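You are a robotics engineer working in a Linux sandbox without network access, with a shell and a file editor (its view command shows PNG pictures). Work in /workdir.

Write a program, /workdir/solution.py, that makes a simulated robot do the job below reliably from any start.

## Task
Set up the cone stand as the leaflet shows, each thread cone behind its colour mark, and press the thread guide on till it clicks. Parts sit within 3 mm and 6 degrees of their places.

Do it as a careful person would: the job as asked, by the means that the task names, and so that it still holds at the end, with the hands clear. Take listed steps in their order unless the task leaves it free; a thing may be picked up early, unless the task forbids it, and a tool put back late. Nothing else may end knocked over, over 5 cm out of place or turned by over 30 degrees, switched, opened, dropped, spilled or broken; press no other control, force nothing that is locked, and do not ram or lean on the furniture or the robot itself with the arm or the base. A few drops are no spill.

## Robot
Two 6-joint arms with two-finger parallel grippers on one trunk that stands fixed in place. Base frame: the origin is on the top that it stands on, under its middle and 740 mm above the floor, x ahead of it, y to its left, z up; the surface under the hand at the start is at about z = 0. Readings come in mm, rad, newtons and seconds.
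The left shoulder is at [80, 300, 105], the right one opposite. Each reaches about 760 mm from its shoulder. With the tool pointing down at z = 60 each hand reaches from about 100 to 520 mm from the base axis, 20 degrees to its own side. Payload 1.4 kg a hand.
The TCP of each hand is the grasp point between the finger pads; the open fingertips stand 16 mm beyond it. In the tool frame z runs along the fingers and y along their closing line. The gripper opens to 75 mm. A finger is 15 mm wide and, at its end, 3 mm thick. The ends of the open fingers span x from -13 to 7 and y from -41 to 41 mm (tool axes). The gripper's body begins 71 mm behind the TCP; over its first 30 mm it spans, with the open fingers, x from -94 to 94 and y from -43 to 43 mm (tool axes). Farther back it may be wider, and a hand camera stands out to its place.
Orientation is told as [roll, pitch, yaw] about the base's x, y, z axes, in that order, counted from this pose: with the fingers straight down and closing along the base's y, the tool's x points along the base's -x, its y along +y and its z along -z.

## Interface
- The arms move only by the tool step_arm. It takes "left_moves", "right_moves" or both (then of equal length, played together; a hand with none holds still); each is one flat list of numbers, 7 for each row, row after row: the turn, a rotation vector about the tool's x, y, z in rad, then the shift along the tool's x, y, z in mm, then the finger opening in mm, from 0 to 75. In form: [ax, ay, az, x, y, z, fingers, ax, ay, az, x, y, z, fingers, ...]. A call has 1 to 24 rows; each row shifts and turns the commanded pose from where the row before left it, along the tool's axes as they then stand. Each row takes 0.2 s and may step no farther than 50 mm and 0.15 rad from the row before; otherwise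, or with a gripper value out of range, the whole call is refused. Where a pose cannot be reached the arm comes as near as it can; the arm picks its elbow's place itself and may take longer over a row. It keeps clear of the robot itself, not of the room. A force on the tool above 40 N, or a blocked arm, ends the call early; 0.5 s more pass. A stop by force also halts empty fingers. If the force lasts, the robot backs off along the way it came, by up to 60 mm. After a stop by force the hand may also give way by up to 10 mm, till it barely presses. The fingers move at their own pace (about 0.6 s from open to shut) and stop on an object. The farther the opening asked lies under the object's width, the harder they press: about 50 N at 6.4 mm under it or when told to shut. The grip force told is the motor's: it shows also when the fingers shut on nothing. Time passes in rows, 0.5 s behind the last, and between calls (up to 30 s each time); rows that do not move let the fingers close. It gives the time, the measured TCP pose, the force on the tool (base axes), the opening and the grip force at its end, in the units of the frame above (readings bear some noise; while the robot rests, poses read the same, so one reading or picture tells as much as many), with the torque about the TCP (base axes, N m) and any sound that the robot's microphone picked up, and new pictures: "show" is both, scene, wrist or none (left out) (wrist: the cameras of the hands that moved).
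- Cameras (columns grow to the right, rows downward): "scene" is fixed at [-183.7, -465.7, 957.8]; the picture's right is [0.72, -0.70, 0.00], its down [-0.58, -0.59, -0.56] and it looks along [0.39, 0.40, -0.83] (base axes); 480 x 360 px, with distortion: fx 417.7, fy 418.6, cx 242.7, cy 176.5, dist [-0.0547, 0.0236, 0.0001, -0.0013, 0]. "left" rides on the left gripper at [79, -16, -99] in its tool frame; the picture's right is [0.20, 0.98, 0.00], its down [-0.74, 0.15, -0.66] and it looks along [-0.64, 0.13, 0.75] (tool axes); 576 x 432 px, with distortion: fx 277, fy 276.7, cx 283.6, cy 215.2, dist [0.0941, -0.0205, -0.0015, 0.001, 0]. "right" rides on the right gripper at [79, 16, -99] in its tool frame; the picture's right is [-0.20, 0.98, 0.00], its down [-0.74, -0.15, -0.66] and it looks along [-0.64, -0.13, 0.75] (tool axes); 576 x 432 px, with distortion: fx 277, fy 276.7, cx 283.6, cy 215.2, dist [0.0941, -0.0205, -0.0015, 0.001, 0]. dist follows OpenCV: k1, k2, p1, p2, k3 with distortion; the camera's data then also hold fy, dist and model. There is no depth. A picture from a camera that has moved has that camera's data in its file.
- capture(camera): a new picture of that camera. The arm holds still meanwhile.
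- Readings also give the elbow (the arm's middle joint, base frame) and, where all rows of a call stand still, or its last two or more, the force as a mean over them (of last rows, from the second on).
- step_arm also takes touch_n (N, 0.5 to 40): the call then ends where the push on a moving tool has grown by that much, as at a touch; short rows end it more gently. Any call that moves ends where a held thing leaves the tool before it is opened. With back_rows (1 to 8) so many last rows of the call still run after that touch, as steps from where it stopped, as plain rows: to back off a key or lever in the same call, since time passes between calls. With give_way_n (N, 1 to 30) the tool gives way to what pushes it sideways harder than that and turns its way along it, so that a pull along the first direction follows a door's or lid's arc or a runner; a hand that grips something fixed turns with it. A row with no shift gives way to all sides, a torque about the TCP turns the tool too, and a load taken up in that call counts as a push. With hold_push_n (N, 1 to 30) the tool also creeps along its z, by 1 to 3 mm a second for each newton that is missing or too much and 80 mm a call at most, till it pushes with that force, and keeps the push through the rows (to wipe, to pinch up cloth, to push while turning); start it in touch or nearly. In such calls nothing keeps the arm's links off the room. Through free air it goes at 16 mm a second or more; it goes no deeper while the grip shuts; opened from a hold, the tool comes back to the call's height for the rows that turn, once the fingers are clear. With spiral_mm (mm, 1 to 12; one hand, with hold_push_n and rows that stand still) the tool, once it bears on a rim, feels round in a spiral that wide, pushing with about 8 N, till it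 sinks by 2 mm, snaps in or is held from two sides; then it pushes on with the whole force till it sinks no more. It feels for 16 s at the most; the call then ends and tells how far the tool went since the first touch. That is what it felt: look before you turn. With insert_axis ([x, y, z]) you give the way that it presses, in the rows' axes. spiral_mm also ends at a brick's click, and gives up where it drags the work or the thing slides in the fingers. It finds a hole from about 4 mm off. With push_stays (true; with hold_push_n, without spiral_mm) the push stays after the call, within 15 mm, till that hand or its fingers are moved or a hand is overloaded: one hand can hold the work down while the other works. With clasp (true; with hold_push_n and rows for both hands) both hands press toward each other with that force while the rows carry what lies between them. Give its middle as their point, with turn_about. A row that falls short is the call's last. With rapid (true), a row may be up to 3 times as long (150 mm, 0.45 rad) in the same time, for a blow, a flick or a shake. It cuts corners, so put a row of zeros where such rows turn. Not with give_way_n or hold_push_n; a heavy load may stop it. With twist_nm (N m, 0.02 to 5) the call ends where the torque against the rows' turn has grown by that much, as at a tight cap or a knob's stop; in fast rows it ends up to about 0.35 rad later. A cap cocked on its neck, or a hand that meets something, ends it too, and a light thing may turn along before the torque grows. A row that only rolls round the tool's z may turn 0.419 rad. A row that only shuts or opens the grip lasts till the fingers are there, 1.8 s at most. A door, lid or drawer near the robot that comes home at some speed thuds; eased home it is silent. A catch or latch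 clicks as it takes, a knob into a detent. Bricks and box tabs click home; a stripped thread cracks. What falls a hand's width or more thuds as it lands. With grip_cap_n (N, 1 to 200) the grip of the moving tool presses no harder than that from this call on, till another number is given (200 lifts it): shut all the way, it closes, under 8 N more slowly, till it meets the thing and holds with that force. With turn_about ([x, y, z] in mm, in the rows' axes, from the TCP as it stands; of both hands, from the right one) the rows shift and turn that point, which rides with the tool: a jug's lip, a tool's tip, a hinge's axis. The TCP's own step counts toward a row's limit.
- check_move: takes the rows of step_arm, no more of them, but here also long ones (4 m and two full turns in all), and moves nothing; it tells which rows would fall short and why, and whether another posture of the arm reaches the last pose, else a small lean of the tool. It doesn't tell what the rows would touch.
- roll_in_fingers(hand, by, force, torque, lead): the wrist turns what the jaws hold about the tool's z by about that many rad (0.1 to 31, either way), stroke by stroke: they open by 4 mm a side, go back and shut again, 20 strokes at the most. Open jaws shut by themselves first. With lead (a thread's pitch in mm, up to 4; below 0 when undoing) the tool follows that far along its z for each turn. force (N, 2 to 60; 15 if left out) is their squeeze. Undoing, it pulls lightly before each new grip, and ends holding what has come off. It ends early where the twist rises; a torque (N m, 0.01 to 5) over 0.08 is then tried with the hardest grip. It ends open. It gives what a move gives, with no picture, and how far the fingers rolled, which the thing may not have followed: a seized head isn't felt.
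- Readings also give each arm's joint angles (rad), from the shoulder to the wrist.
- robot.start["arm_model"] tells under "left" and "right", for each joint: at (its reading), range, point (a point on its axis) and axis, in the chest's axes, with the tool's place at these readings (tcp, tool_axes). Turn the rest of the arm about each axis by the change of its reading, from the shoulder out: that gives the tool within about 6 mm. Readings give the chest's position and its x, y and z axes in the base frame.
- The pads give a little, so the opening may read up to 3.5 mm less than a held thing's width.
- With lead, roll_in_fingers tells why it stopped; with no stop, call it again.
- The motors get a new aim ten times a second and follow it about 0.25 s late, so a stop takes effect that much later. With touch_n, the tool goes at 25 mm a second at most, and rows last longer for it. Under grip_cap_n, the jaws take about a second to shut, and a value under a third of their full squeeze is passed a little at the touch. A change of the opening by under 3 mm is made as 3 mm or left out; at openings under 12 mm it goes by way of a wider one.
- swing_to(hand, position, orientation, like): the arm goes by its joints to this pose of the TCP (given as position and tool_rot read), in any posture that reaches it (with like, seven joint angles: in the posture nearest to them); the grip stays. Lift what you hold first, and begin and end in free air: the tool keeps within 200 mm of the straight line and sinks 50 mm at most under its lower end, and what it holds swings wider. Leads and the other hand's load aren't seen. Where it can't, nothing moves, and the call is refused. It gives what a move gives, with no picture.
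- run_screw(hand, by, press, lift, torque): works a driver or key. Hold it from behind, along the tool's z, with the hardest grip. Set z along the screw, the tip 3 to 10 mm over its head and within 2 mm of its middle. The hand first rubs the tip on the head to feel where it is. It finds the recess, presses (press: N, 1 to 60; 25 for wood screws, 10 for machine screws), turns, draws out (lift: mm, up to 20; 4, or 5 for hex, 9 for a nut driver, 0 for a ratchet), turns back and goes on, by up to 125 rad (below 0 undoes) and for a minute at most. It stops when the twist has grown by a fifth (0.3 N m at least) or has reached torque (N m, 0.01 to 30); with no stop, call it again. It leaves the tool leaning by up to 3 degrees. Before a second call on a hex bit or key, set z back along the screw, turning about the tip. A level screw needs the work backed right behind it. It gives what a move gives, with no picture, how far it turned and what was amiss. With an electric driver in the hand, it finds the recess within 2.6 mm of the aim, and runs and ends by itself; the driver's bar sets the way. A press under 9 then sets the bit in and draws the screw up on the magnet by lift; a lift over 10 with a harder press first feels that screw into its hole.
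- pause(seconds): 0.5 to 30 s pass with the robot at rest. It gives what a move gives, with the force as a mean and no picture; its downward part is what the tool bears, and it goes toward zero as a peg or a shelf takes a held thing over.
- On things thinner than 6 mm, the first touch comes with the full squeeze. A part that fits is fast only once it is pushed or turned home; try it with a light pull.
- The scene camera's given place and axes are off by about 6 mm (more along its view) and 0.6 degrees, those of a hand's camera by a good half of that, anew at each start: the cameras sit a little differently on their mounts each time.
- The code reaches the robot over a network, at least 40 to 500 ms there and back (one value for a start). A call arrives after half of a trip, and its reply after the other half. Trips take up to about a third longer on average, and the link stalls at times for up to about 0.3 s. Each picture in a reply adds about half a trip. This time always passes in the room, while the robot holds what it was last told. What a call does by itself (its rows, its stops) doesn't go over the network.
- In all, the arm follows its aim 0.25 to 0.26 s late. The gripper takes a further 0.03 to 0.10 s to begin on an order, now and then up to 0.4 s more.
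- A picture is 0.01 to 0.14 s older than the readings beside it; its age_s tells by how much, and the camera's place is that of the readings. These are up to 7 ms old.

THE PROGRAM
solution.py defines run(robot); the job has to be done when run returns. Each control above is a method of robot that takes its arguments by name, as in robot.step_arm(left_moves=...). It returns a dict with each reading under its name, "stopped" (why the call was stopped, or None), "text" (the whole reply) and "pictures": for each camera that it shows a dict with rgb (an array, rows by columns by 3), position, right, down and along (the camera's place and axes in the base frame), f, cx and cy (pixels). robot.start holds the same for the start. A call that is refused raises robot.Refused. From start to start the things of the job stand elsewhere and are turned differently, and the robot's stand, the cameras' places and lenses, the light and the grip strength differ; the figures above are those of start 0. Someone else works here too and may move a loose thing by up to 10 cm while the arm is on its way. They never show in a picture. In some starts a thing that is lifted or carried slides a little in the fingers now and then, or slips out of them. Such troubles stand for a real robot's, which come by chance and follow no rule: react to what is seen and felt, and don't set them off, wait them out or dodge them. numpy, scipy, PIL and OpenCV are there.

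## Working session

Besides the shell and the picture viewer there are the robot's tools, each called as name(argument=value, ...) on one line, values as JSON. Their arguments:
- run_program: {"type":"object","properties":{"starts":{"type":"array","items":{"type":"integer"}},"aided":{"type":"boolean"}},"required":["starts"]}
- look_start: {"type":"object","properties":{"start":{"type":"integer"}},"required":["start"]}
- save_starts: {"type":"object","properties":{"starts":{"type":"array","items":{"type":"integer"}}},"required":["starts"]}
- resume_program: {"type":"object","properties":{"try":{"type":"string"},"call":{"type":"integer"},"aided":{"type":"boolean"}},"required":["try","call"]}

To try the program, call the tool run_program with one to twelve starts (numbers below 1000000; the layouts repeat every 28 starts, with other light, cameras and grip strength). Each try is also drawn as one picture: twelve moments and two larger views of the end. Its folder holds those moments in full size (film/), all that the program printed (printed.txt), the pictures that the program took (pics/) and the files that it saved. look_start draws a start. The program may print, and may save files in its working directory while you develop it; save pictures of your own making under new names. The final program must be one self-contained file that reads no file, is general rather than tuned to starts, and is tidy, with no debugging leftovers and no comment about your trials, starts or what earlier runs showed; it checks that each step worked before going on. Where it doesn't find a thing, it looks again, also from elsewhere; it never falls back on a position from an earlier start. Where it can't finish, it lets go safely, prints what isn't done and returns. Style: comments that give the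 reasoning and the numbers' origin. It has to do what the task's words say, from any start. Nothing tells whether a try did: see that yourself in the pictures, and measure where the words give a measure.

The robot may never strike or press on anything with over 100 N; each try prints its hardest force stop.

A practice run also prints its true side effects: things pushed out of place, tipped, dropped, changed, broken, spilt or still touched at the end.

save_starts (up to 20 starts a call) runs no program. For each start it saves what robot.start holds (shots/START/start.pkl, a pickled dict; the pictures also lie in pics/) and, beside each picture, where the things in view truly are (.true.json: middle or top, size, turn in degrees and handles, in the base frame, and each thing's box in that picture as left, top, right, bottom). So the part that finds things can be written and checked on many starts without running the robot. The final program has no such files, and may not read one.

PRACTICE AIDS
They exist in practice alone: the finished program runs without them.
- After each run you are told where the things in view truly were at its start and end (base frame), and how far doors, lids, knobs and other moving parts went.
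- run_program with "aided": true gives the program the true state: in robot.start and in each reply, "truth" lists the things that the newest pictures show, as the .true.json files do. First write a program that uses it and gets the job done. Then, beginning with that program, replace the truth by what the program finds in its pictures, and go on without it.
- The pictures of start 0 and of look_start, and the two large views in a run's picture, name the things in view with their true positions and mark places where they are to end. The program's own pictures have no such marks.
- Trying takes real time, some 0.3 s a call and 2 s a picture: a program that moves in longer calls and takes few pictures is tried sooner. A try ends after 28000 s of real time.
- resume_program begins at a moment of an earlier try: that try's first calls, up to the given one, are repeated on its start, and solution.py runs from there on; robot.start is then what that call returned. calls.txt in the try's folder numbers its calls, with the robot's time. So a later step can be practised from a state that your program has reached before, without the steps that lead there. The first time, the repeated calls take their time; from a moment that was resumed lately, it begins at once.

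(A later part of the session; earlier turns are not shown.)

```bash
cd /workdir; cat src/e_plans.py
```

```text
# ---------------------------------------------------------------- planning

BACK_OFF = 55.0      # the open hand comes and goes along its fingers by this much
LIFT = 35.0          # takes any part off its peg or out of its socket (26 mm at most)
HOVER = 24.0         # a part waits this far over the tip of its seat to be measured
SUNK = 2.5           # flat supports count as this much lower, since fingertips must come close to them
ROOMY = 20.0         # the gap wanted on the way between places


class Scene:
    """The arms and all things known, with the questions of where a hand may go."""

    def __init__(self, arms):
        self.arms, self.things = arms, []
        self.stand = None         # the base, once it is found
        self.stand_found = True   # whether it was in its place when last looked for
        self.floor = 0.0          # the level up to which things may reach that are not known, or have been moved
        self.mast_in_tray = True  # till a hand has taken it
        self.mast_foot = None     # where the mast's lower end was last known to be
        self.walls = []
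        self.setbacks = []        # tool poses at which something went wrong; others are preferred
        self.random = np.random.default_rng(0)

    def of(self, kind):
        return [t for t in self.things if t.kind is kind]

    def update(self):
        """Mounted parts go with the base, and held ones with their hand."""
        for thing in self.things:
            if thing.seat is not None:
                thing.place = self.stand.place @ thing.seat
        for arm in self.arms:
            if arm.load:
                arm.load.place = arm.tool @ inverse(arm.grip.tool)
        for thing in self.of(MAST):
            self.mast_foot = where(thing.place)

    def loose(self):
        return [t for t in self.things if all(t is not arm.load for arm in self.arms)]

    def assembly(self):
        """The base and those mounted parts whose outlines help to locate it."""
        return [self.stand] + [t for t in self.things if t.seat is not None and t.kind.look != "dark"]

    def other(self, arm):
        return self.arms[arm is self.arms[0]]

    def fixtures(self, without=()):
        """The things, the arms' feet, and the pole of the scene camera between them."""
        solids = [lathe((50, 0), (50, 700), count=8) - 20 * X]
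        solids += [lathe((55, 0), (55, 140), count=8) + arm.chain.foot for arm in self.arms]
        for thing in self.loose():
            if thing not in without:
                solids += [s - SUNK * UP * (k < thing.kind.flat) for k, s in enumerate(thing.solids())]
        return solids

    def obstacles(self, arm=None, without=(), also=()):
        """What a hand must keep clear of. Given an arm, the other arm is among it, as it stands and as in `also`.

        The robot's own guard wants a wider berth between its arms than their shapes do.
        """
        limbs = [b[0] for b in self.other(arm).bodies(self.other(arm).q[None])] if arm else []
        return Obstacles(self.fixtures(without) + self.walls + [block(3000, 3000, -100, -SUNK)], [*limbs, *also])

    def gaps(self, arm, q, obstacles):
        """For each posture, the gap to the obstacles and the height over what may stand unknown on the table."""
        bodies = arm.bodies(q)
        gap = np.minimum(obstacles.gap(bodies), arm.load_gap(q) if arm.load else FAR)
        return np.stack([gap, np.concatenate(bodies, 1)[..., 2].min(1) - self.floor], -1)

    def way(self, arm, goal):
        """Joint angles from where the arm is to `goal`, clear of everything; None if no such way is found.

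        Tried are the straight way in joint space and ways bent at two points: first by raising the whole arm about
        its shoulder, then at random round the best so far.
        """
        start, obstacles = arm.q, self.obstacles(arm)
        length = norm((goal - start) * JOINT_REACH)
        t = np.linspace(0, 1, int(length / 22) + 10)
        t = 0.5 * t + 0.5 * t * t * (3 - 2 * t)         # gentler at both ends
        bends = np.array([np.interp(t, (0, 0.22, 0.78, 1), hat) for hat in ((0, 1, 0, 0), (0, 0, 1, 0))]).T
        ends, ramp = self.gaps(arm, np.array([start, goal]), obstacles), 0.3 * length * t[:, None]
        if ends[1, 0] < -6:
            return None
        wanted = np.minimum(ROOMY, np.minimum(ends[0] + ramp, ends[1] + ramp[::-1])).ravel()
        rooms = np.minimum(0.02, arm.room(np.array([start, goal])).min() - 1e-6)
        raises = np.zeros((16, 2, 6))
        raises[..., 1] = -grid((0.0, 0.1, 0.22, 0.4), (0.0, 0.1, 0.22, 0.4))
        best, best_cost, best_short = None, np.inf, np.inf
        for attempt in range(9):
            if attempt < 2:
                trials = raises[1:] if attempt else raises[:1]
            else:
                trials = best + self.random.normal(size=(24, 2, 6)) * (0.15, 0.15, 0.2, 0.2, 0.15, 0.15) * (0.6 + attempt % 2)
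            paths = start + np.outer(t, goal - start) + bends @ trials
            short = np.maximum(0, wanted - self.gaps(arm, paths.reshape(-1, 6), obstacles).reshape(len(paths), -1))
            cost = (short ** 2).sum(1) + 0.2 * norm(np.diff(paths, axis=1) * JOINT_REACH).sum(1)
            cost = cost + 1e6 * (arm.room(paths).min(1) < rooms)
            if cost.min() < best_cost:
                k = cost.argmin()
                best, best_cost, path = trials[k], cost[k], paths[k]
                best_short = (short[k] / np.maximum(wanted, 6)).max() if best_cost < 1e6 else np.inf
            if best_short < (0.15 if attempt < 3 else 0.4):
                break
        return path[1:] if best_short < 0.6 else None

    def viewpoints(self, arm, point, distance, seen=(), through=(), also=(), across=None, steep=0.65):
        """Joint angles from which the arm's camera has a free view of a point, best first.

        The point is put into the near half of the picture, which the fingers leave free. The things in `through`
        don't count as blocking the view, and the solids in `also` are kept clear of. Preferred are postures unlike
        those in `seen`, lines of sight 60 degrees off the direction `across`, and those whose sine is at least `steep`.
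        """
        heading = np.arctan2(*(point - arm.chain.foot)[1::-1])
        yaw, tilt, roll, down, aside = self.random.uniform((-110, -20, -30, 3, -25), (110, 75, 30, 22, 25), (12000, 5)).T * DEG
        stretch = self.random.uniform(-0.25, 0.85, len(yaw))       # from 0.8 to 2.3 times the distance wished for
        tools = aimed(heading + yaw, tilt) @ about(X, roll)
        sight = unit(np.c_[np.tan(aside), -np.tan(down), np.ones(len(yaw))]) * distance * np.exp(stretch)[:, None]
        tools = shifted(tools, point - where(tools @ arm.mount @ pose(sight)))
        eyes, q = where(tools @ arm.mount), arm.angles_for(tools)
        cost = arm.strain(tools) + 3 * stretch ** 2 + 5 * aside ** 2 + 6 * (down - 18 * DEG) ** 2 + 0.1 * norm(q - arm.q)
        cost += 4 * np.maximum(0, steep - unit(eyes - point)[:, 2])
        for earlier in seen:
            cost += 2.5 * np.exp(-(norm(q - earlier) / 0.6) ** 2)
        if across is not None:
            cost += 4 * (np.abs(unit((eyes - point) * (1, 1, 0)) @ across) - 0.5) ** 2
        order = np.argsort(cost)[:np.isfinite(cost).sum()]
        other, obstacles = self.other(arm), self.obstacles(arm, also=also)
        limbs = [b[0] for b in other.bodies(other.q[None], loaded=False)]
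        screens, barrier = Obstacles(self.fixtures(through) + limbs), Obstacles(limbs)
        for batch in np.array_split(order, max(1, len(order) // 100)):
            if len(batch):
                line = np.stack([eyes[batch], point + 35 * unit(eyes[batch] - point)], 1)
                free = (self.gaps(arm, q[batch], obstacles).min(1) > ROOMY) & (screens.gap([line]) > 0)
                # A way can be bent round the other hand, but not to its far side.
                yield from (goal for goal in q[batch[free]] if barrier.gap(arm.bodies(np.linspace(arm.q, goal, 20))).min() > -10)

    def spare_places(self, thing, stances):
        """Poses on the bare table, within reach of both hands or where the part is, with room for it all round."""
        spots = np.vstack([grid(np.arange(110, 450, 30), np.arange(-330, 331, 30), (0,)), where(thing.place) * (1, 1, 0)])
        places = shifted(stances[None], spots[:, None]).reshape(-1, 4, 4)
        fixtures, solids = Obstacles(self.fixtures([thing])), [apply(places, s) for s in thing.kind.solids]
        gaps = np.minimum(fixtures.gap(solids[:1]), 2 * fixtures.gap(solids))       # a rod may reach over a tray
        return places[gaps > 14], (FAR - gaps[gaps > 14]) / FAR

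    def misgivings(self, tools):
        """A cost for tool poses that are like those of earlier setbacks."""
        steps = [step_between(tool, tools) * (4, 4, 4, 0.02, 0.02, 0.02) for tool in self.setbacks]
        return sum(2 * np.exp(-norm(step) ** 2) for step in steps)

    def route(self, thing, seat=None):
        """The next leg of the best way for a part to the pose `seat`, or else to the table; None if there is none."""
        kind = thing.kind
        yaws = about(UP, circle(12))
        usual = kind.stances[:1] if kind.round else yaws @ kind.stances[0]
        choices = [[], usual, [*usual, *(y @ s for s in kind.stances[1:] for y in yaws)]]
        if thing not in self.loose():       # if all else fails, it is put down as it hangs in the fingers
            choices.append(yaws @ shifted(thing.place, -where(thing.place) * (1, 1, 0) - np.vstack(thing.solids())[:, 2].min() * UP))
        for stances in choices:
            spare, crowding = self.spare_places(thing, np.reshape(stances, (-1, 4, 4)))
            holds = Holds(self, thing, np.concatenate([[thing.place, thing.place if seat is None else seat], spare]))
            goals = np.r_[False, seat is not None, [seat is None] * len(spare)].astype(bool)
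            leg = holds.first_leg(np.r_[0, 0, RELAY_COST + crowding], goals)
            if leg and (len(stances) or leg.cost < RELAY_COST):
                break
        return leg

    def pressing(self, point):
        """The arm and tool pose that give way least when pressing down on a point with shut fingers, or None."""
        ways = grid(circle(24), np.arange(0, 71, 5) * DEG)
        tools = pose(point) @ aimed(ways[:, 0], ways[:, 1]) @ pose(-FINGERTIP)
        raised, obstacles, options = shifted(tools, BACK_OFF * UP), self.obstacles(without=self.of(GUIDE) + self.of(MAST)), []
        for arm in self.arms:
            q = arm.angles_for(tools)
            pressed = q + (FIRM_PUSH + 2) * arm.yielding(q)
            cost = arm.strain(tools, 0.07) + arm.strain(raised) + self.misgivings(tools)
            cost += norm(where(arm.tool_at(pressed)) - where(tools)) / 50
            fine = (arm.room(pressed) > 0) & (obstacles.gap(arm.bodies(q, 0)) > 15)
            options += [(c, arm, tool) for c, tool in zip(cost[fine], tools[fine]) if np.isfinite(c)]
        return min(options, key=lambda option: option[0])[1:] if options else None


Leg = namedtuple("Leg", "cost arm grip take give last")      # `take` and `give` are the tool's poses at its two ends
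JOINT_REACH = np.array([400, 450, 350, 240, 170, 90])    # about how far the hand moves for a radian of each joint
RELAY_COST = 3.0                                         # as much as a grip with a very flat view


def flatness(tools):
    """A cost for the tool's tilt. Past some 30 degrees the camera's view gets flat, and a push downward makes the
    soft wrist swerve forward, which wedges a part on its spindle."""
    tilt = np.arctan2(-tools[..., 2, 0], -tools[..., 2, 2]) / DEG
    return (np.clip(tilt - 25, 0, 65) / 14) ** 2 + (np.maximum(0, 10 - tilt) / 25) ** 2


class Holds:
    """The costs of holding a part, by [place, arm, grip, turn]. Gaps to things are costly to check and added on demand.

    Place 0 is where the part is, place 1 its seat, the others are on the table.
    """

    def __init__(self, scene, thing, places):
        kind, holders = thing.kind, [arm for arm in scene.arms if arm.load is thing]
        self.scene, self.kind, self.places = scene, kind, places
        self.grips = grips = [arm.grip for arm in holders] + kind.grips
        self.obstacles, self.checked = Obstacles(scene.fixtures([thing]) + scene.walls), set()
        self.tools = places[:, None, None] @ kind.turns @ np.array([g.tool for g in grips])[:, None]
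        self.rises = np.where(np.arange(len(places)) == 1, kind.depth + HOVER, LIFT)
        self.cost = np.full((len(places), 2) + self.tools.shape[1:3], np.inf)
        # A grip never comes out quite as planned, so plans keep a reserve that the grip in hand may use up.
        self.reserve = np.arange(len(grips)) >= len(holders)
        hands = [np.vstack(finger_solids(grip.width) + palm_solids(1) + palm_solids(-1)) for grip in grips]
        lowest = np.stack([(self.tools[:, g, :, 2, :3] @ hand.T).min(-1) for g, hand in enumerate(hands)], 1)
        table = self.narrowness(lowest + self.tools[..., 2, 3] + SUNK, self.reserve[:, None])
        for a, arm in enumerate(scene.arms):
            p, g, t = np.nonzero(np.isfinite(table))
            p, g, t = np.array([p, g, t])[:, np.isfinite(arm.strain(self.tools[p, g, t], 0))]
            tools, margins = self.tools[p, g, t], 0.015 + 0.015 * self.reserve[g]
            cost = arm.strain(tools, margins) + sum(arm.strain(stop, margins) / 2 for stop in self.stops(tools, self.rises[p]))
            awkward = np.array([grip.cost for grip in grips])[g] + kind.steep * flatness(tools)
            self.cost[p, a, g, t] = cost + table[p, g, t] + scene.misgivings(tools) + np.where(p == 1, 1.3, 0.3) * awkward
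        for arm in holders:       # a part in the hand can start out only as it is held
            self.cost[0] = np.inf
            self.cost[0, scene.arms.index(arm), 0] = 0
            self.checked |= {(0, 0), (0, 1)}

    @staticmethod
    def stops(tools, rises):
        return tools @ pose(-BACK_OFF * UP), shifted(tools, np.multiply.outer(rises, UP))

    @staticmethod
    def narrowness(gap, reserve):
        """The cost of a gap. Shapes are drawn a few mm too large, and the last steps to a part are made by touch."""
        cost = 2 * np.maximum(0, 1 - gap / 12) ** 2 + 2 * RELAY_COST * reserve * (gap < 1)
        return np.where(gap > 2 * reserve - 6, cost, np.inf)

    def check(self, p, a):
        """Adds the cost of narrow gaps at one place, for one arm; tells whether that was still to do."""
        if (p, a) in self.checked:
            return False
        self.checked.add((p, a))
        arm, cost = self.scene.arms[a], self.cost[p, a]
        for g, grip in enumerate(self.grips):
            near = np.isfinite(cost[g])
            if near.any():
                tools = self.tools[p, g, near]
                backed, raised = self.stops(tools, self.rises[p])
                swept = arm.angles_for(np.concatenate([tools, tools @ pose(-BACK_OFF / 2 * UP), backed, raised]))
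                bodies = arm.bodies(swept, grip.width + self.kind.play, loaded=False)
                gap = self.obstacles.gap(bodies).reshape(4, -1).min(0)
                cost[g, near] += self.narrowness(gap, self.reserve[g])
                if p > 1:       # a place on the table is not looked at first, so the arm's own error needs room as well
                    cost[g, near] += np.maximum(0, 10 - gap)
        return True

    def first_leg(self, tolls, goals):
        """The first leg of the cheapest chain of up to four from place 0 to one of the goals, or None."""
        while True:
            cost = self.cost.min(3).reshape(len(self.places), -1)
            rest = np.where(goals, 0, np.inf)       # the cost from each place on
            links = []
            for _ in range(4):
                arrive = cost + (rest + tolls)[:, None]
                arrive[0] = np.inf
                through = cost + arrive.min(0)
                links.append((through.argmin(1), arrive.argmin(0)))
                rest = np.where(goals, 0, through.min(1))
            if not np.isfinite(rest[0]):
                return None
            legs, p = [], 0
            for ways, ends in links[::-1]:
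                if not goals[p]:
                    legs.append((p, *divmod(ways[p], len(self.grips)), ends[ways[p]]))
                    p = legs[-1][3]
            if not any([self.check(place, a) for p, a, _, end in legs for place in (p, end)]):
                _, a, g, end = legs[0]
                take, give = (self.tools[p, g, self.cost[p, a, g].argmin()] for p in (0, end))
                return Leg(rest[0], self.scene.arms[a], self.grips[g], take, give, end == 1)
```

```bash
cd /workdir; cat src/f_seeing.py
```

```text
# ---------------------------------------------------------------- seeing

def fingers_kind(opening):
    """The fingers' outlines; farther back than these, the real fingers are rounded."""
    solids = finger_solids(opening)
    keeps = (lambda p, eye: p[:, 2] > -10.4,
             lambda p, eye: (p[:, 2] < -11.8) & (p[:, 2] > np.where(p[:, 0] < -5, -24, -38)))
    return Kind("fingers", "dark", solids, [Outline(s, DARK, keep=keeps[k % 2]) for k, s in enumerate(solids)])


def levelled(place):
    return about(UP, yaw_of(place), where(place))


class Calibration:
    """Finds the arms' errors from sightings of things that stand on the table, all seen from several postures."""

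    def __init__(self, arms):
        self.arms, self.sightings, self.cuts, self.cost = arms, [], set(), 0.0

    def add(self, view, landmark, seen):
        """A landmark that someone has moved shows as a jump in the misfit; its sightings are then cut in two."""
        weight = np.linalg.cholesky(np.linalg.inv(seen.doubt + spread((0.12, 0.12, 1e4 if seen.kind.round else 0.12), 0.6))).T
        self.sightings.append((view.arm, view.reading, landmark, inverse(view.camera) @ seen.place, weight))
        best = self.solve(self.cuts)
        if best[0] > self.cost + 30:
            options = [self.solve(self.cuts | {k}) for k, s in enumerate(self.sightings) if s[2] is landmark]
            best = min([(best[0] - 15, *best[1:])] + options[1:], key=lambda option: option[0])
        self.cost, self.cuts, errors, places = best
        for arm, values in zip(self.arms, errors):
            arm.errors = values
        for (_, _, thing, _, _), place in zip(self.sightings, places):
            thing.place = place

    def solve(self, cuts):
        arms, readings, landmarks, seen, weights = zip(*self.sightings)
        readings, seen, weights = np.array(readings), np.array(seen), np.array(weights)
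        keys = [(id(mark), sum(c <= k and landmarks[c] is mark for c in cuts)) for k, mark in enumerate(landmarks)]
        firsts = [keys.index(key) for key in dict.fromkeys(keys)]
        index = np.array([firsts.index(keys.index(key)) for key in keys])
        mine = [np.array([a is arm for a in arms]) for arm in self.arms]
        # A tray or the base lies flat on the table; a cone stands on its tray or, less likely, beside it.
        sizes = np.array([(1e-4, 1e-4, 1, 100, 100, 0.2) if landmarks[k].kind.flat else (0.01, 0.01, 1, 100, 100, 2)
                          for k in firsts])

        def believed(errors):
            cameras = np.empty_like(seen)
            for arm, rows, values in zip(self.arms, mine, errors):
                if rows.any():
                    cameras[rows] = arm.true_camera(readings[rows], values)
            return cameras @ seen

        guesses = levelled(believed([arm.errors for arm in self.arms])[firsts])
        guesses[:, 2, 3] = [0 if landmarks[k].kind.flat else BOARD_TOP for k in firsts]
        split = 2 * len(ERROR_SIZES)

        def unpack(x):
            return x[:split].reshape(2, -1) * ERROR_SIZES, nudged(guesses, x[split:].reshape(-1, 6) * sizes)[index]

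        def misfit(x):
            errors, places = unpack(x)
            return np.r_[(weights @ step_between(believed(errors), places)[..., None]).ravel(), x]

        start = np.r_[np.ravel([arm.errors / ERROR_SIZES for arm in self.arms]), np.zeros(sizes.size)]
        result = least_squares(misfit, start, loss="soft_l1", f_scale=3, x_scale="jac", ftol=1e-3, max_nfev=20)
        return (result.cost, cuts, *unpack(result.x))


UNKNOWN_HEIGHT = 120.0      # the cones' tops; only the mast and the leaflet are taller
TABLE = ((60, 640), (-780, 480))      # x and y of what the hands can reach on it


class Eyes:
    """Takes pictures and keeps the scene's things in line with them."""

    def __init__(self, robot, scene):
        self.robot, self.scene = robot, scene
        self.postures = {arm: [] for arm in scene.arms}      # from where each arm has looked round lately

    def measure_mount(self, arm, picture):
        """The camera sits some 3 mm off its given place; the fingers in its picture show where."""
        fingers, = fit([View(picture, arm.given_mount)], [Thing(fingers_kind(arm.width), HERE, spread(0.3, 3.6))],
                       reaches=(14, 10, 7, 5, 3, 2))
        if fingers.support > arm.mount_support:
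            arm.mount, arm.mount_support = inverse(fingers.place) @ arm.given_mount, fingers.support

    def picture(self, arm):
        picture = self.robot.capture(camera=arm.side)["pictures"][arm.side]
        arm.reading = camera_of(picture) @ inverse(arm.given_mount)
        if arm.mount_support < 0.85 and arm.width > 70:
            self.measure_mount(arm, picture)
        self.scene.update()
        view, other = View(picture, arm.camera), self.scene.other(arm)
        view.arm, view.reading = arm, arm.reading
        view.blot(view.free, [b[0] for b in arm.bodies(arm.q[None], loaded=False)[:5]], 4)
        view.blot(view.free, [b[0] for b in other.bodies(other.q[None], loaded=False)], 3)
        return view

    def travel(self, arm, goal):
        """Moves an arm to these joint angles if there is a clear way."""
        path = self.scene.way(arm, goal)
        if path is not None:
            arm.follow(path)
        return path is not None

    def go_to_see(self, arm, point, distance, **wishes):
        """Brings an arm's camera before a point; tells whether that could be done."""
        return any(self.travel(arm, goal) for goal in islice(self.scene.viewpoints(arm, point, distance, **wishes), 3))

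    def look_round(self, arm, point, count):
        """Up to `count` views of the things round a point, each from a new posture."""
        near = [t for t in self.scene.things if norm((where(t.place) - point)[:2]) < 100]
        for _ in range(0 if arm.load else count):
            self.park(self.scene.other(arm))
            if self.go_to_see(arm, point, 260, seen=self.postures[arm], through=near):
                self.postures[arm] = self.postures[arm][-7:] + [arm.q]
                view = self.picture(arm)
                view.blot(view.free, [s for a in self.scene.arms if a.load for s in a.load.solids()], 6)
                yield view

    def park(self, arm):
        """Folds an arm up at its own side, high over the trays. An arm with a load stays where it is."""
        tool = about(UP, arm.sign * 50 * DEG, arm.chain.foot) @ shifted(aimed(0, 32 * DEG), (190, 0, 225))
        if not arm.load and norm(arm.angles_for(tool) - arm.q) > 0.1:
            self.travel(arm, arm.angles_for(tool))

    @staticmethod
    def candidates(views, kind, stances, known=(), area=TABLE):
        """Rough poses of a kind, best first; what the `known` things of the same look cover does not count."""
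        greys = {"dark": ("dark",), "metal": ("dark", "pale", "metal"), "pale": ("pale",)}.get(kind.look, (kind.look,))
        alike = [s for t in known if t.kind.look in greys for s in t.solids()]
        images = [view.blot(view.likeness(kind.look), alike, 2) for view in views]
        spots = grid(*(np.arange(*ends, kind.pitch) for ends in area), (0,))
        for thing in (t for t in known if t.kind is LEAFLET):      # its edge and its drawings would pass for parts
            spots = spots[Obstacles(thing.solids()).gap([spots[:, None] + 15 * UP]) > 20]
        if len(kind.cores) == 1 and not kind.flat:     # the look of its middle rules out most spots
            centres = spots + apply(stances, kind.middle).mean(0)
            votes = np.array([view.lookup(image, view.local(centres)) / norm(view.local(centres)) ** 2
                              for view, image in zip(views, images)])
            likely, blotted = votes.sum(0) > 0.1 * np.abs(votes).sum(0), ~votes.any(0)
            spots = spots[likely | blotted if kind is MAST else likely]       # the mast may lie across the base
        return sweep(views, images, kind, stances, spots, (10 if kind is GUIDE else 50) * DEG)    # its hub tells no heading

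    def sight(self, view, kind, last=None):
        """A landmark in a single view whose camera may be degrees and centimetres off."""
        if last is None:
            stances = kind.headed(HERE)
            middle, reach = where(view.camera) + 240 * unit(view.camera[:3, 2] * (1, 1, 0)), 230
        else:          # 100 mm for someone's doing, and some more for the arm's error
            stances = about(UP, yaw_of(last) + np.arange(-30, 31, 5) * DEG)[:1 if kind.round else None]
            middle, reach = where(last), 130
        guesses = self.candidates([view], kind, shifted(stances, BOARD_TOP * kind.round * UP),
                                  area=middle[:2, None] + (-reach, reach))
        found = [fit([view], [Thing(kind, guess, spread(4, 20))], reaches=(16, 11, 7, 5, 3, 2, 2))[0]
                 for guess in islice(guesses, 4)]
        best = max(found, key=lambda t: t.count * t.support, default=None)
        return best if best and best.support > 0.66 and best.count > (30 if kind.round else 70) else None

    def survey(self):
        """Finds the base, the pad tray and the cones, and calibrates both arms on them; returns the views."""
        scene, (left, right) = self.scene, self.scene.arms
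        scene.floor, scene.things = UNKNOWN_HEIGHT, []
        calibration, landmarks, views = Calibration(scene.arms), {}, []
        plain, cones = base(), list(CONES.values())

        def study(view, kinds):
            views.append(view)
            for kind in kinds:
                view.camera = view.arm.camera
                found = self.sight(view, kind, landmarks[kind].place if kind in landmarks else None)
                if found:
                    if kind not in landmarks:
                        landmarks[kind] = Thing(kind, found.place)
                        scene.things.append(landmarks[kind])
                    calibration.add(view, landmarks[kind], found)

        def middle(kinds):
            return np.mean([apply(landmarks[k].place, k.middle) for k in kinds if k in landmarks], 0)

        for arm, kinds, heading in ((left, [FULL_TRAY], -15), (right, cones, -30), (right, [plain], 40)):
            for aside, radius in ((0, 130), (-28, 130), (28, 130), (0, 210), (-45, 190), (45, 190)):
                if not all(kind in landmarks for kind in kinds):
                    if self.travel(arm, arm.angles_for(arm.drawn_in((heading + aside) * DEG, radius))):
                        study(self.picture(arm), kinds)
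            if not any(kind in landmarks for kind in kinds):
                raise Trouble(f"the {kinds[0].name} is not to be seen")
        # The table stands in a corner, whose right wall is 235 mm or more past the middle of the cones. Till the
        # leaflet is found, a wider one is taken to stand close behind the base.
        scene.walls = [block(3000, 200, 0, 1000) + (middle(cones)[1] - 210 - 100) * Y,
                       LEAFLET.solids[0] * (1, 1.5, 1) + middle([plain]) + 140 * X]
        for arm, kinds, count in ((right, [plain], 4), (right, cones, 3), (right, [FULL_TRAY], 1), (left, [plain], 4),
                                  (left, [FULL_TRAY], 4)):
            for view in self.look_round(arm, middle(kinds), count):
                study(view, kinds)
        for view in views:
            view.camera = view.arm.true_camera(view.reading, view.arm.errors)
        scene.stand, tray = landmarks[plain], landmarks[FULL_TRAY]
        tray.kind = TRAY
        scene.things += [Thing(PAD, tray.place @ pose(p)) for p in PAD_PLACES] + [Thing(MAST, tray.place @ pose(MAST_PLACE))]
        return views

    def read_marks(self, views):
        """The colours of the base's marks, in the order of the spindles."""
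        spots = apply(self.scene.stand.place, np.array([m.mean(0) for m in marks()]))
        likes = {colour: sum(v.lookup(v.likeness(colour), v.local(spots)) for v in views) for colour in CONES}
        return max(permutations(CONES), key=lambda order: sum(likes[colour][k] for k, colour in enumerate(order)))

    @staticmethod
    def refine(views, kind, guess, others, leaning=False):
        """Fits one thing in the views that show it best; if that looks promising, its lookalikes are tried as well.

        A part may also be `leaning` on a tray's edge, by more than a fit finds from an upright guess.
        """
        doubt = spread(10, 6) if isinstance(kind, Part) else spread((0.2, 0.2, 4), (8, 8, 0.7))
        lookalikes = kind.lookalikes
        if kind is MAST:      # it mirrors the wood, but it either stands in a socket or lies on a face
            doubt, lookalikes = (spread(0.7, 2), ()) if lean_of(guess) < 10 * DEG else (spread((10, 10, 0.7), 6), lookalikes)
        chosen = [views[k] for k in clearest(views, apply(guess, np.vstack(kind.cores)), 3)] or views[-1:]
        leans = pose(kind.middle) @ about(lathe((1, 0), count=6), 20 * DEG) @ pose(-kind.middle)
        found = []
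        for twist, handicap in [(HERE, 0), *lookalikes, *((lean, 0.08) for lean in leans if leaning)]:
            if not found or found[0][1].support > 0.38:
                thing, = fit(chosen, [Thing(kind, guess @ twist, doubt)], others, reaches=(10, 10, 7, 4, 3, 2))
                found.append((thing.support - handicap, thing))
        return max(found, key=lambda pair: pair[0])[1]

    def detect(self, views, kind, number, known, area=TABLE, stances=None):
        """Up to `number` things of a kind that the views show, besides the `known` things."""
        found, leads = [], 30 if kind in (GUIDE, MAST) else 6 + 2 * number       # thin things give many false leads

        def offer(thing, enough):
            """False fits have up to half of their outline met, true ones mostly over three quarters."""
            middle = apply(thing.place, kind.middle)
            apart = all(norm(middle - apply(t.place, t.kind.middle)) > 22 for t in known + found if t.kind.look == kind.look)
            possible = apart and np.vstack(thing.solids())[:, 2].min() > -12
            if len(found) < number and possible and thing.support > enough and thing.count > (100 if kind is MAST else 35):
                found.append(thing)

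        for group in stances or [shifted(kind.headed(s), z * UP) for s in kind.stances for z in kind.levels]:
            tried = []
            for guess in islice(self.candidates(views, kind, group, known + found, area), leads):
                tried.append(self.refine(views, kind, guess, known + found))
                offer(tried[-1], 0.8)
                if len(found) == number:
                    return found
            for thing in sorted(tried, key=lambda t: -t.support)[:2 * number]:
                offer(self.refine(views, kind, thing.place, known + found, kind.round), 0.6)
            if len(found) == number:
                break
        return found

    def find_fallen(self, views, kind, number):
        """Loose parts, wherever they lie. The mast lands on its foot and topples from there, which tells its ends apart."""
        if kind is not MAST:
            return self.detect(views, kind, number, self.scene.loose())
        foot = self.scene.mast_foot
        found = self.detect(views, MAST, 1, self.scene.loose(), foot[:2, None] + (-240, 240))
        for thing in found:
            ways = thing.place, thing.place @ about(X, np.pi, MAST_LENGTH * UP)
            thing.place = min(ways, key=lambda place: norm((where(place) - foot)[:2]))
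        return found

    def fills(self, views, thing):
        """Whether a thing's look fills its outline; that tells more than edges do where dark stands on dark."""
        others = [s for t in self.scene.loose() if t not in (thing, self.scene.stand) for s in t.solids()]
        hits = []
        for view in views:
            inside = cv2.erode(1 - view.blot(np.ones_like(view.free), thing.solids()[:1], 1), np.ones((7, 7), np.uint8))
            hits += list(view.likeness(thing.kind.look)[view.blot(inside & view.free, others, 1) > 0] > -0.5)
        return len(hits) < 60 or np.mean(hits) > 0.55

    def confirm(self, views, thing):
        """Whether a thing is still there, which holds unless near views show otherwise. Its pose is kept up."""
        kind = thing.kind
        views = [v for v in views if norm(apply(thing.place, kind.middle) - where(v.camera)) < 380 + kind.radius]
        if not views or (thing.seat is not None and kind is HOLDER):
            return self.fills(views, thing)
        found = self.refine(views, kind, thing.place, [t for t in self.scene.loose() if t is not thing])
        if found.shown > 30 and not found.convincing:
            return False
        if found.shown > 30 and thing.seat is None:
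            thing.place = found.place
        self.scene.update()
        return thing.seat is None or found.shown <= 30 or norm(where(found.place) - where(thing.place)) < 9

    def take_stock(self, views, doubted):
        """Brings the scene in line with these views. Returns the missing kinds of part, and the base if it is missing.

        Mounted parts can't get away, so only those in `doubted` are checked.
        """
        scene, missing = self.scene, []

        def seek(kind, near, stances=None, without=None):
            known = [t for t in scene.loose() if t is not without and not (without is scene.stand and t.seat is not None)]
            return self.detect(views, kind, 1, known, np.asarray(near)[:2, None] + (-130, 130), stances)

        for thing in [t for t in scene.loose() if not isinstance(t.kind, Part)]:     # faint things stay as known if not found
            if not self.confirm(views, thing):
                headings = about(UP, yaw_of(thing.place) + np.arange(-45, 46, 5) * DEG)
                found = seek(thing.kind, where(thing.place), [headings], thing)
                thing.place = found[0].place if found else thing.place
                missing += [thing.kind] * (thing is scene.stand and not found)
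                scene.update()
        socket = scene.of(TRAY)[0].place @ pose(MAST_PLACE)
        for thing in [t for t in scene.loose() if isinstance(t.kind, Part) and (t.seat is None or t in doubted)]:
            if thing.kind is MAST and scene.mast_in_tray:      # too faint against the wood to be ruled out by pictures
                thing.place = socket
            elif not self.confirm(views, thing):
                scene.things.remove(thing)
        aloft = {MAST: [socket, scene.stand.place @ pose(PLATE_TOP * UP)],
                 GUIDE: [t.place @ pose((MAST_LENGTH - GUIDE.depth) * UP) for t in scene.of(MAST) if t.seat is not None]}
        for kind in (PAD, HOLDER, *CONES.values(), GUIDE, MAST):
            number = (len(SPINDLES) if kind in (PAD, HOLDER) else 1) - len(scene.of(kind))
            if number:
                found = [self.refine(views, kind, place, scene.loose()) for place in aloft.get(kind, ())]
                found = [t for t in found if t.support > 0.75 and t.count > 35][:1] or self.find_fallen(views, kind, number)
                scene.things += found
                missing += [kind] * (len(found) < number)
        for kind, parts in ((CONE_TRAY, list(CONES.values())), (REST, [GUIDE])):
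            places = [where(t.place) for t in scene.things if t.kind in parts]
            if places and not scene.of(kind):
                scene.things += seek(kind, np.mean(places, 0))
        if not scene.of(LEAFLET):
            scene.things += seek(LEAFLET, where(scene.stand.place) + 230 * X, [about(UP, np.arange(-40, 41, 5) * DEG)])
        if scene.of(LEAFLET):
            del scene.walls[1:]
        return missing

    def search(self, spots, views=(), doubted=()):
        """Looks round these spots and takes stock; while something is missing, it looks farther afield."""
        scene, views, missing = self.scene, list(views), list(CONES.values())
        for stage in range(4):
            scene.floor = UNKNOWN_HEIGHT if set(missing) & set(CONES.values()) else 55.0     # a holder on a tray
            for arm in scene.arms:
                for spot in spots:
                    views += self.look_round(arm, spot, int(arm.sign * spot[1] > -180) + int(arm.sign * spot[1] > -40))
            before = scene.loose()
            missing = self.take_stock(views, doubted) if views else missing
            if not missing:
                break
            if stage == 0:      # where they were, or where their like are kept
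                homes = [TRAY if kind in (PAD, HOLDER, MAST) else REST if kind is GUIDE else CONE_TRAY for kind in missing]
                spots = [*spots[-1:], *(where(t.place) for t in before if t not in scene.things or t.kind in homes)][:4]
            else:
                spots = grid([(400,), (180,), ()][stage - 1], np.arange(-520, 400, 180), (20,))
        scene.floor = 55.0 if missing else 30.0
        scene.stand_found = scene.stand.kind not in missing
        if not scene.stand_found:
            raise Trouble("the base is not to be seen")

    @staticmethod
    def expected(thing, arm):
        """A thing as a fit's first guess. In a hand it is free mainly to pivot about the closing line, and to slide."""
        if not arm:
            return Thing(thing.kind, thing.place, spread(1 if thing.kind is MAST else 4, 3))
        to_part = carried(inverse(arm.grip.tool))
        doubt = spread((0.5, 1.2, 0.7) if thing.kind is MAST else (3, 4, 2), (2, 0.8, 2))
        return Thing(thing.kind.held, thing.place, to_part @ doubt @ to_part.T)

    @staticmethod
    def slipped(views, arm, guess, others):
        """The best fit for a load that has swung between the fingertips or slid down, sought in steps of 8 and 12 mm."""
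        pivot = arm.tool @ pose(PINCH)
        spare = np.vstack(guess.solids())[:, 2].max() - where(pivot)[2]      # it can slide till its top leaves the fingers
        slips = grid(np.arange(-48, 49, 8), np.arange(0, max(25, spare), 12))
        places = pivot @ about(Y, slips[:, 0] / guess.kind.radius) @ inverse(pivot) @ guess.place
        found = [fit(views, [Thing(guess.kind, place, 2 * guess.doubt)], others, (14, 7, 3, 2), 2)[0]
                 for place in shifted(places, -slips[:, 1:] * UP)]
        return found[np.argmax([t.count / (t.shown + 5) for t in found] - slips.clip(-24, 24) ** 2 @ (1e-4, 2e-4))]

    def measure(self, views, thing, with_stand=False):
        """Refits a thing that should be about where it is believed to be, and the stand if asked; returns the fit."""
        scene = self.scene
        scene.update()
        arm = next((arm for arm in scene.arms if arm.load is thing), None)
        members = [t for t in scene.assembly() if with_stand and t is not thing]
        others = [t for t in scene.things if t is not thing and t not in members]
        # A cone has nearly 2 mm of play on its holder, the mast next to none in its socket.
        stand = [Thing(t.kind, t.place, spread(0.7, 3) if t is scene.stand else spread(0.1, 0.2) if t.kind is MAST
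                       else spread(0.3, (1.2, 1.2, 0.4)), t.seat) for t in members]
        guess, reaches = self.expected(thing, arm), (22, 10, 5, 3, 2, 2)
        found = fit(views, stand + [guess], others, reaches, 2)
        if arm and found[-1].support < 0.6:
            guess.place = self.slipped(views, arm, guess, others + found[:-1]).place
            again = fit(views, stand + [guess], others, reaches[1:], 1)
            found = again if again[-1].support > max(found[-1].support + 0.15, 0.67) else found
        if with_stand:
            scene.stand_found = found[0].convincing or found[0].shown < 30
            if not scene.stand_found:
                raise Trouble("the base is not where it was")
            scene.stand.place = found[0].place
        if not (found[-1].convincing or (arm and found[-1].support > 0.4)):       # the fingers feel that a load is there
            raise Trouble(f"the {thing.kind.name} is not where it was")
        thing.place = found[-1].place
        if arm:
            arm.grip = Grip(0 * UP, inverse(thing.place) @ arm.tool, 0 * UP, arm.grip.width)
        scene.update()
        return found[-1]
```

```bash
cd /workdir; cat src/c_vision.py
```

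```text
# ---------------------------------------------------------------- pictures and outline fitting

FAINTEST = 0.02            # contrast of the faintest edge that counts; grain and wood figure stay under it
BLEED = 0.45               # pixels by which a bright ground eats into the outline of a dark part
EITHER = (0, 0, 0)         # the tone of bare metal, which may be lighter or darker than what is behind it

# Colours are told by three sums of log R, G, B: brightness, blue over red, green over both. Counted from those of
# the table's wood in the same picture, they don't depend on exposure or cast, and the last two not on shade either.
HUE_AXES = np.array([[1 / 3, -1, -0.5], [1 / 3, 0, 1], [1 / 3, 1, -0.5]], np.float32)
WOOD_HUE = (-0.52, 0.045)
LOOKS = {"dark": ((-0.65, 0.46, -0.06), (1.1, 0.3, 0.15)),       # middle and spread
         "pale": ((0.4, 0.37, -0.03), (0.8, 0.22, 0.15)),
         "metal": ((0.0, 0.3, -0.045), (2.0, 0.33, 0.06)),
         "timber": ((0.3, 0.09, 0.04), (2.0, 0.16, 0.04)),
         "yellow": ((-0.37, -1.24, 0.56), (1.5, 0.6, 0.35)),
         "green": ((-0.55, 0.62, 0.53), (1.5, 0.45, 0.3)),
         "red": ((-0.8, -0.77, -0.65), (1.5, 0.5, 0.4)),
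         "blue": ((-0.58, 1.35, -0.15), (1.5, 0.55, 0.3))}


def ahead_of_lens(c, near=8.0):
    """A convex solid in camera coordinates, cut off just in front of the lens."""
    front = c[:, 2] > near
    if front.all() or not front.any():
        return c[front]
    a, b = c[front][:, None], c[~front][None]
    cut = a + (b - a) * ((a[..., 2] - near) / (a[..., 2] - b[..., 2] + 1e-9))[..., None]
    return np.vstack([c[front], cut.reshape(-1, 3)])


def silhouette(c, step):
    """Points on the outline of a convex solid, `step` rad apart, and the outline's direction there."""
    c = ahead_of_lens(c)
    if len(c) < 3:
        return np.zeros((0, 3)), np.zeros((0, 3))
    hull = cv2.convexHull((1000 * c[:, :2] / c[:, 2:]).astype(np.float32), returnPoints=False).ravel()
    a, b = c[hull], c[np.roll(hull, -1)]
    ends = np.r_[0, np.cumsum(norm(unit(a) - unit(b)) + 1e-9)]
    count = max(8, int(ends[-1] / step))
    at = (np.arange(count) + 0.5) * ends[-1] / count
    k = np.searchsorted(ends, at) - 1
    t = (at - ends[k]) / (ends[k + 1] - ends[k])
    t = t * norm(a)[k] / (t * norm(a)[k] + (1 - t) * norm(b)[k])
    return a[k] + (b - a)[k] * t[:, None], unit(b - a)[k]


class View:
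    """A picture, the camera pose believed for it, and the part of it that the robot itself does not cover."""

    def __init__(self, picture, camera):
        self.camera = camera
        self.rgb = cv2.GaussianBlur(np.asarray(picture["rgb"], np.float32), (0, 0), 0.6)
        self.size = np.array(self.rgb.shape[1::-1])
        self.focal = np.array([picture["f"], picture.get("fy", picture["f"])], float)
        self.centre = np.array([picture["cx"], picture["cy"]], float)
        self.dist = np.array(picture.get("dist", np.zeros(5)), float)
        self.free = np.zeros(self.rgb.shape[:2], np.uint8)
        self.free[4:-4, 4:-4] = 1

    def pixels(self, c):
        n = c[..., :2] / np.maximum(c[..., 2:], 1.0)
        x, y = n[..., 0], n[..., 1]
        k1, k2, p1, p2, k3 = self.dist
        r = np.minimum(x * x + y * y, 2.0)     # the polynomial holds only as far as the picture's corners
        radial = 1 + r * (k1 + r * (k2 + r * k3))
        bent = np.stack([x * radial + 2 * p1 * x * y + p2 * (r + 2 * x * x),
                         y * radial + 2 * p2 * x * y + p1 * (r + 2 * y * y)], -1)
        return bent * self.focal + self.centre

    def local(self, points):
        return apply(inverse(self.camera), points)

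    def lookup(self, image, c):
        """An image's values at points in camera coordinates; those at its corner for points behind the lens."""
        p = (np.clip(self.pixels(c), 0, self.size - 1) * (c[..., 2:] > 9)).round().astype(int)
        return image[p[..., 1], p[..., 0]]

    def colours(self, pixels):
        p = pixels.astype(np.float32)
        return cv2.remap(self.rgb, p[..., 0], p[..., 1], cv2.INTER_LINEAR, borderMode=cv2.BORDER_REPLICATE)

    def likeness(self, look):
        """An image of how much each pixel has a look (see LOOKS): +1 fully, -1 not at all, 0 where the robot is."""
        hues = cv2.GaussianBlur(np.log(self.rgb + 8) @ HUE_AXES, (0, 0), 1.0)
        sample = hues[::3, ::3][self.free[::3, ::3] > 0]
        wood = sample[(np.abs(sample[:, 1:] - WOOD_HUE) < (0.25, 0.12)).all(1)]
        reference = np.median(wood, 0) if len(wood) > 200 else np.r_[np.median(sample[:, 0]), WOOD_HUE]
        middle, width = LOOKS[look]
        return np.clip(3 * (1 - norm((hues - reference - middle) / width)), -1, 1) * self.free

    def blot(self, image, solids, margin):
        """Clears the image where these solids show, and `margin` pixels round them."""
        for solid in solids:
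            rim = silhouette(self.local(solid), 0.03)[0]
            if len(rim):
                polygon = np.clip(self.pixels(rim), -3000, 3000).round().astype(np.int32)
                cv2.fillPoly(image, [polygon], 0)
                cv2.polylines(image, [polygon], True, 0, 2 * margin)
        return image


class Outline:
    """The outline of a convex solid or face. `tone` weighs R, G, B so that the inside is the higher.

    `greyer` adds the ratio of blue to red, which tells grey things from wood and ignores their shadows and ribs.
    """

    def __init__(self, points, tone, weight=1.0, keep=None, facing=None, greyer=0.0, mirror=False):
        self.points, self.weight = points, weight
        self.tone = np.r_[np.divide(tone, np.abs(tone).sum() or 1), greyer]
        self.keep = keep          # picks, from points and the eye in the thing's axes, those on real edges
        self.facing = facing      # a face shows only from the side of this normal
        self.mirror = mirror      # and a mirroring one stands out only when it is turned up, to the light

    def shows(self, place, eye):
        return self.facing is None or (unit(eye - self.points.mean(0)) @ self.facing > 0.15
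                                       and (not self.mirror or place[2, :3] @ self.facing > 0.7))


def hidden(points, eye, screens):
    """Which points are behind a screen, or before one that looks the same. A screen is (faces, pose, alike)."""
    result = np.zeros(len(points), bool)
    for faces, place, alike in screens:
        normals = faces[:, :3] @ place[:3, :3].T
        outside = normals @ (eye - where(place)) + faces[:, 3]
        rate = (points - eye) @ normals.T
        t = -outside / np.where(np.abs(rate) < 1e-9, 1e-9, rate)
        leave = np.minimum(np.where(rate >= 0, t, np.inf).min(1), np.inf if alike else 1 - 4 / norm(points - eye))
        result |= np.where(rate < 0, t, 0).max(1) < leave
    return result


class Edges:
    """Points on a thing's outlines, as one view should show them."""

    def __init__(self, view, outlines, place, screens=()):
        to_camera = inverse(view.camera) @ place
        back = inverse(to_camera)
        eye, rows = where(back), [np.zeros((0, 11))]
        for line in outlines:
            if line.shows(place, eye):
                c, along = silhouette(apply(to_camera, line.points), 4 / view.focal[0])
                keep = line.keep(apply(back, c), eye) if line.keep and len(c) else np.ones(len(c), bool)
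                rows.append(np.c_[c, along, np.tile([*line.tone, line.weight], (len(c), 1))][keep])
        rows = np.vstack(rows)
        rows = rows[view.lookup(view.free, rows[:, :3]) > 0]
        rows = rows[~hidden(apply(view.camera, rows[:, :3]), where(view.camera), screens)]
        c = rows[:, :3]
        self.view, self.tone, self.weight, self.pixels = view, rows[:, 6:10], rows[:, 10], view.pixels(c)
        self.tangent = unit(view.pixels(c + 0.1 * rows[:, 3:6]) - self.pixels)
        self.outward = self.tangent[:, ::-1] * (1, -1)
        per_mm = np.stack([((view.pixels(c + 0.05 * axis) - self.pixels) * self.outward).sum(1) / 0.05
                           for axis in to_camera[:3, :3].T], 1)
        self.slopes = np.c_[np.cross(apply(back, c), per_mm), per_mm]    # outward pixels per unit of a step

    def consensus(self, contrast, roughness, reach):
        """How far out each edge lies if the whole outline is shifted to where it fits best.

        That is where it meets the most contrast, and where no edges of the ground run on into it.
        """
        shifts = grid(*[np.arange(-reach, reach + 1)] * 2)
        shifts = shifts[norm(shifts) <= reach]
        strength = np.tanh(cv2.GaussianBlur(contrast, (5, 1), 1.0).clip(0) / (3 * FAINTEST)) - np.tanh(roughness / (3 * FAINTEST))
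        outs = self.outward @ shifts.T
        score = self.weight @ np.take_along_axis(strength, outs.round().astype(int) + reach, 1) / self.weight.sum()
        return outs[:, (score - 0.15 * (norm(shifts) / reach) ** 2).argmax(), None]

    def measure(self, reach, whole=False):
        """How far out each edge truly lies (pixels), and whether one was found within reach.

        Matching the outline as a `whole` first keeps a thin thing's one side from being taken for its other.
        """
        if not len(self.pixels):
            return np.zeros(0), np.zeros(0, bool)
        s = np.arange(-reach - 2, reach + 3.0)
        across = self.pixels[:, None] + s[None, :, None] * self.outward[:, None]
        colours = sum(self.view.colours(across + k * self.tangent[:, None]) for k in (-1.2, 0, 1.2)) / 3
        grey = np.log((colours[..., 2] + 8) / (colours[..., 0] + 8)) * colours.mean((1, 2))[:, None]
        change, level = colours[:, :-2] - colours[:, 2:], (colours[:, :-2] + colours[:, 2:]).mean(2) + 30
        fall = np.where(self.tone[:, :3].any(1)[:, None], np.einsum("nsc,nc->ns", change, self.tone[:, :3]),
                        np.abs(change).mean(2)) + self.tone[:, 3:] * (grey[:, :-2] - grey[:, 2:])
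        contrast = (fall / level)[:, 1:-1]
        peak = (fall[:, 1:-1] >= fall[:, :-2]) & (fall[:, 1:-1] > fall[:, 2:]) & (contrast > FAINTEST)
        odd = s[2:-2] / reach
        if whole:
            inside = across[:, 2:-2] - 3 * self.outward[:, None]
            one, other = (self.view.colours(inside + k * self.tangent[:, None]) for k in (-1.5, 1.5))
            roughness = np.abs(one - other).mean(2) / ((one + other).mean(2) + 30)
            odd = (s[2:-2] - self.consensus(contrast, roughness, reach)) / 3
        merit = peak * (np.abs(odd) < 2) * np.sqrt(np.clip(contrast, 0, 0.3)) * np.exp(-0.5 * odd ** 2)
        k, n = merit.argmax(1) + 1, np.arange(len(fall))
        before, at, after = fall[n, k - 1], fall[n, k], fall[n, k + 1]
        fraction = 0.5 * (before - after) / np.minimum(before - 2 * at + after, -1e-6)
        return s[k + 1] + np.clip(fraction, -0.5, 0.5) + BLEED * (self.tone[:, 0] * self.tone[:, 3] < 0), merit.max(1) > 0


class Thing:
    """A kind of thing at a pose that is known to within the covariance `doubt`."""

    def __init__(self, kind, place, doubt=None, seat=None):
        self.kind, self.place, self.doubt = kind, place, doubt
        self.seat = seat                      # for a part that is mounted, its pose on the base
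        self.shown, self.count = 0, 0         # how many of its outline points a fit sought, and found in place
        self.support = 0.0                    # the share of those found

    @property
    def convincing(self):
        """Whether a fit found the thing. A base that is off along its length would still meet its long edges."""
        return self.count >= 20 and self.support > (0.66 if self.kind.name == "base" and self.shown > 150 else 0.5)

    def solids(self):
        return [apply(self.place, s) for s in self.kind.solids]


VIEW_DOUBT = spread(0.3, 2.0)      # how far two calibrated views may disagree about a thing
SWELL = 0.25                       # pixels by which blur may widen or narrow a thing; so size tells little of distance


def fit(views, things, others=(), reaches=(9, 6, 3, 2), whole=0):
    """Refines some things' poses on their edges and returns them as new things, in the first view's frame.

    A thing with a seat rides on the first thing, and counts toward its support. Each further view may be a little
    off as a whole; what it then tells is how the things lie to each other. The first `whole` rounds match outlines
    as a whole.
    """
    count, pivot = len(things), things[0].place
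    riding = np.array([t.seat is not None for t in things])
    guesses = [t.place if t.seat is None else t.seat for t in things] + [pivot] * len(views[1:])
    doubts = [t.doubt for t in things] + [VIEW_DOUBT] * len(views[1:])
    prior, poses = np.linalg.inv(block_diag(*doubts, SWELL ** 2 * np.eye(count * len(views)))), np.array(guesses)

    def places():
        return np.where(riding[:, None, None], poses[0] @ poses[:count], poses[:count])

    for number, reach in enumerate(reaches):
        slopes, columns, now = [], [], places()
        for v, view in enumerate(views):
            shift = poses[count + v - 1] @ inverse(pivot) if v else HERE
            scene = [(t.kind, shift @ p) for t, p in [*zip(things, now), *((t, t.place) for t in others)]]
            for k, (kind, place) in enumerate(scene[:count]):
                edges = Edges(view, kind.outlines, place, kind.screens(view, place, scene[:k] + scene[k + 1:]))
                slope = np.zeros((len(edges.weight), len(poses), 6))
                slope[:, k] = edges.slopes * (1, 1, not kind.round, 1, 1, 1)
                if riding[k]:
                    slope[:, 0] = edges.slopes @ carried(poses[k])
                if v:
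                    slope[:, count + v - 1] = edges.slopes @ carried(inverse(pivot) @ now[k])
                slopes.append(slope.reshape(-1, 6 * len(poses)))
                columns.append((*edges.measure(reach, number < whole), edges.weight, np.full(len(slope), k)))
        slope = np.c_[np.vstack(slopes), block_diag(*[np.ones((len(s), 1)) for s in slopes])]
        offset, seen, weight, owner = map(np.concatenate, zip(*columns))
        step, drift = np.zeros(len(prior)), np.r_[step_between(np.array(guesses), poses).ravel(), np.zeros(len(slopes))]
        for scale in reach * np.array([1.0, 0.5, 0.3, 0.22, 0.22]):
            trust = seen * weight / (1 + ((offset - slope @ step) / scale) ** 2) ** 2
            trust = trust / (0.5 + 0.15 * reach) ** 2     # neighbouring points err together
            information = (slope.T * trust) @ slope + prior
            step = np.linalg.solve(information, (slope.T * trust) @ offset - prior @ drift)
        poses = nudged(poses, step[:6 * len(poses)].reshape(-1, 6))
    met, doubt = seen & (np.abs(offset - slope @ step) < 0.9), np.linalg.inv(information)
    results = [Thing(t.kind, place, doubt[6 * k:6 * k + 6, 6 * k:6 * k + 6]) for k, (t, place) in enumerate(zip(things, places()))]
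    for k, result in enumerate(results):
        mine = (owner == k) | (riding[owner] & (k == 0))
        result.shown, result.count = mine.sum(), (met & mine).sum()
        result.support = weight[met & mine].sum() / max(weight[mine].sum(), 1e-9)
    return results


def clearest(views, corners, count):
    """The indices of those views that show the most of some points, from nearest."""
    merits = np.array([v.lookup(v.free, v.local(corners)).mean() / norm(corners.mean(0) - where(v.camera)) for v in views])
    return [k for k in np.argsort(-merits)[:count] if merits[k] > 0.4 * merits.max()]


def sweep(views, images, kind, stances, spots, apart):
    """Rough poses, best first, at which the images (+1 like the kind, -1 unlike, 0 unknown) show its shape.

    Poses at one spot differ by the angle `apart` at least.
    """
    scores, pitch = np.zeros((len(stances), len(spots))), kind.pitch
    cells = np.unique((spots / (10 * pitch)).round(), axis=0, return_inverse=True)[1].ravel()
    shapes = [(core, 1 / len(kind.cores)) for core in kind.cores] + [(hole, -0.25) for hole in kind.holes]
    for cell in range(cells.max(initial=-1) + 1):      # the outline hardly changes within a cell
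        near = cells == cell
        places = shifted(stances, spots[near].mean(0))
        chosen = clearest(views, apply(places[::7], np.vstack(kind.cores)).reshape(-1, 3), 3)
        for view, image in ((views[v], images[v]) for v in chosen):
            shifts = ((spots[near] - spots[near].mean(0)) @ view.camera[:3, :3])[:, None]
            for k, to_camera in enumerate(inverse(view.camera) @ places):
                for shape, weight in shapes:
                    rim, along = silhouette(apply(to_camera, shape), 2.5 * pitch / norm(where(to_camera)))
                    if len(rim):
                        out = 0.8 * pitch * unit(np.cross(along, rim))
                        contrast = view.lookup(image, rim - out + shifts) - view.lookup(image, rim + out + shifts)
                        scores[k, near] += weight * contrast.mean(1) / (len(chosen) + 0.5)
    while scores.size and scores.max() > 0.1:
        k, n = np.unravel_index(scores.argmax(), scores.shape)
        yield shifted(stances[k], spots[n])
        similar = norm(step_between(stances[k], stances)[:, :3]) < apart
        scores[np.ix_(similar, norm(spots - spots[n]) < 4 * pitch)] = 0
```

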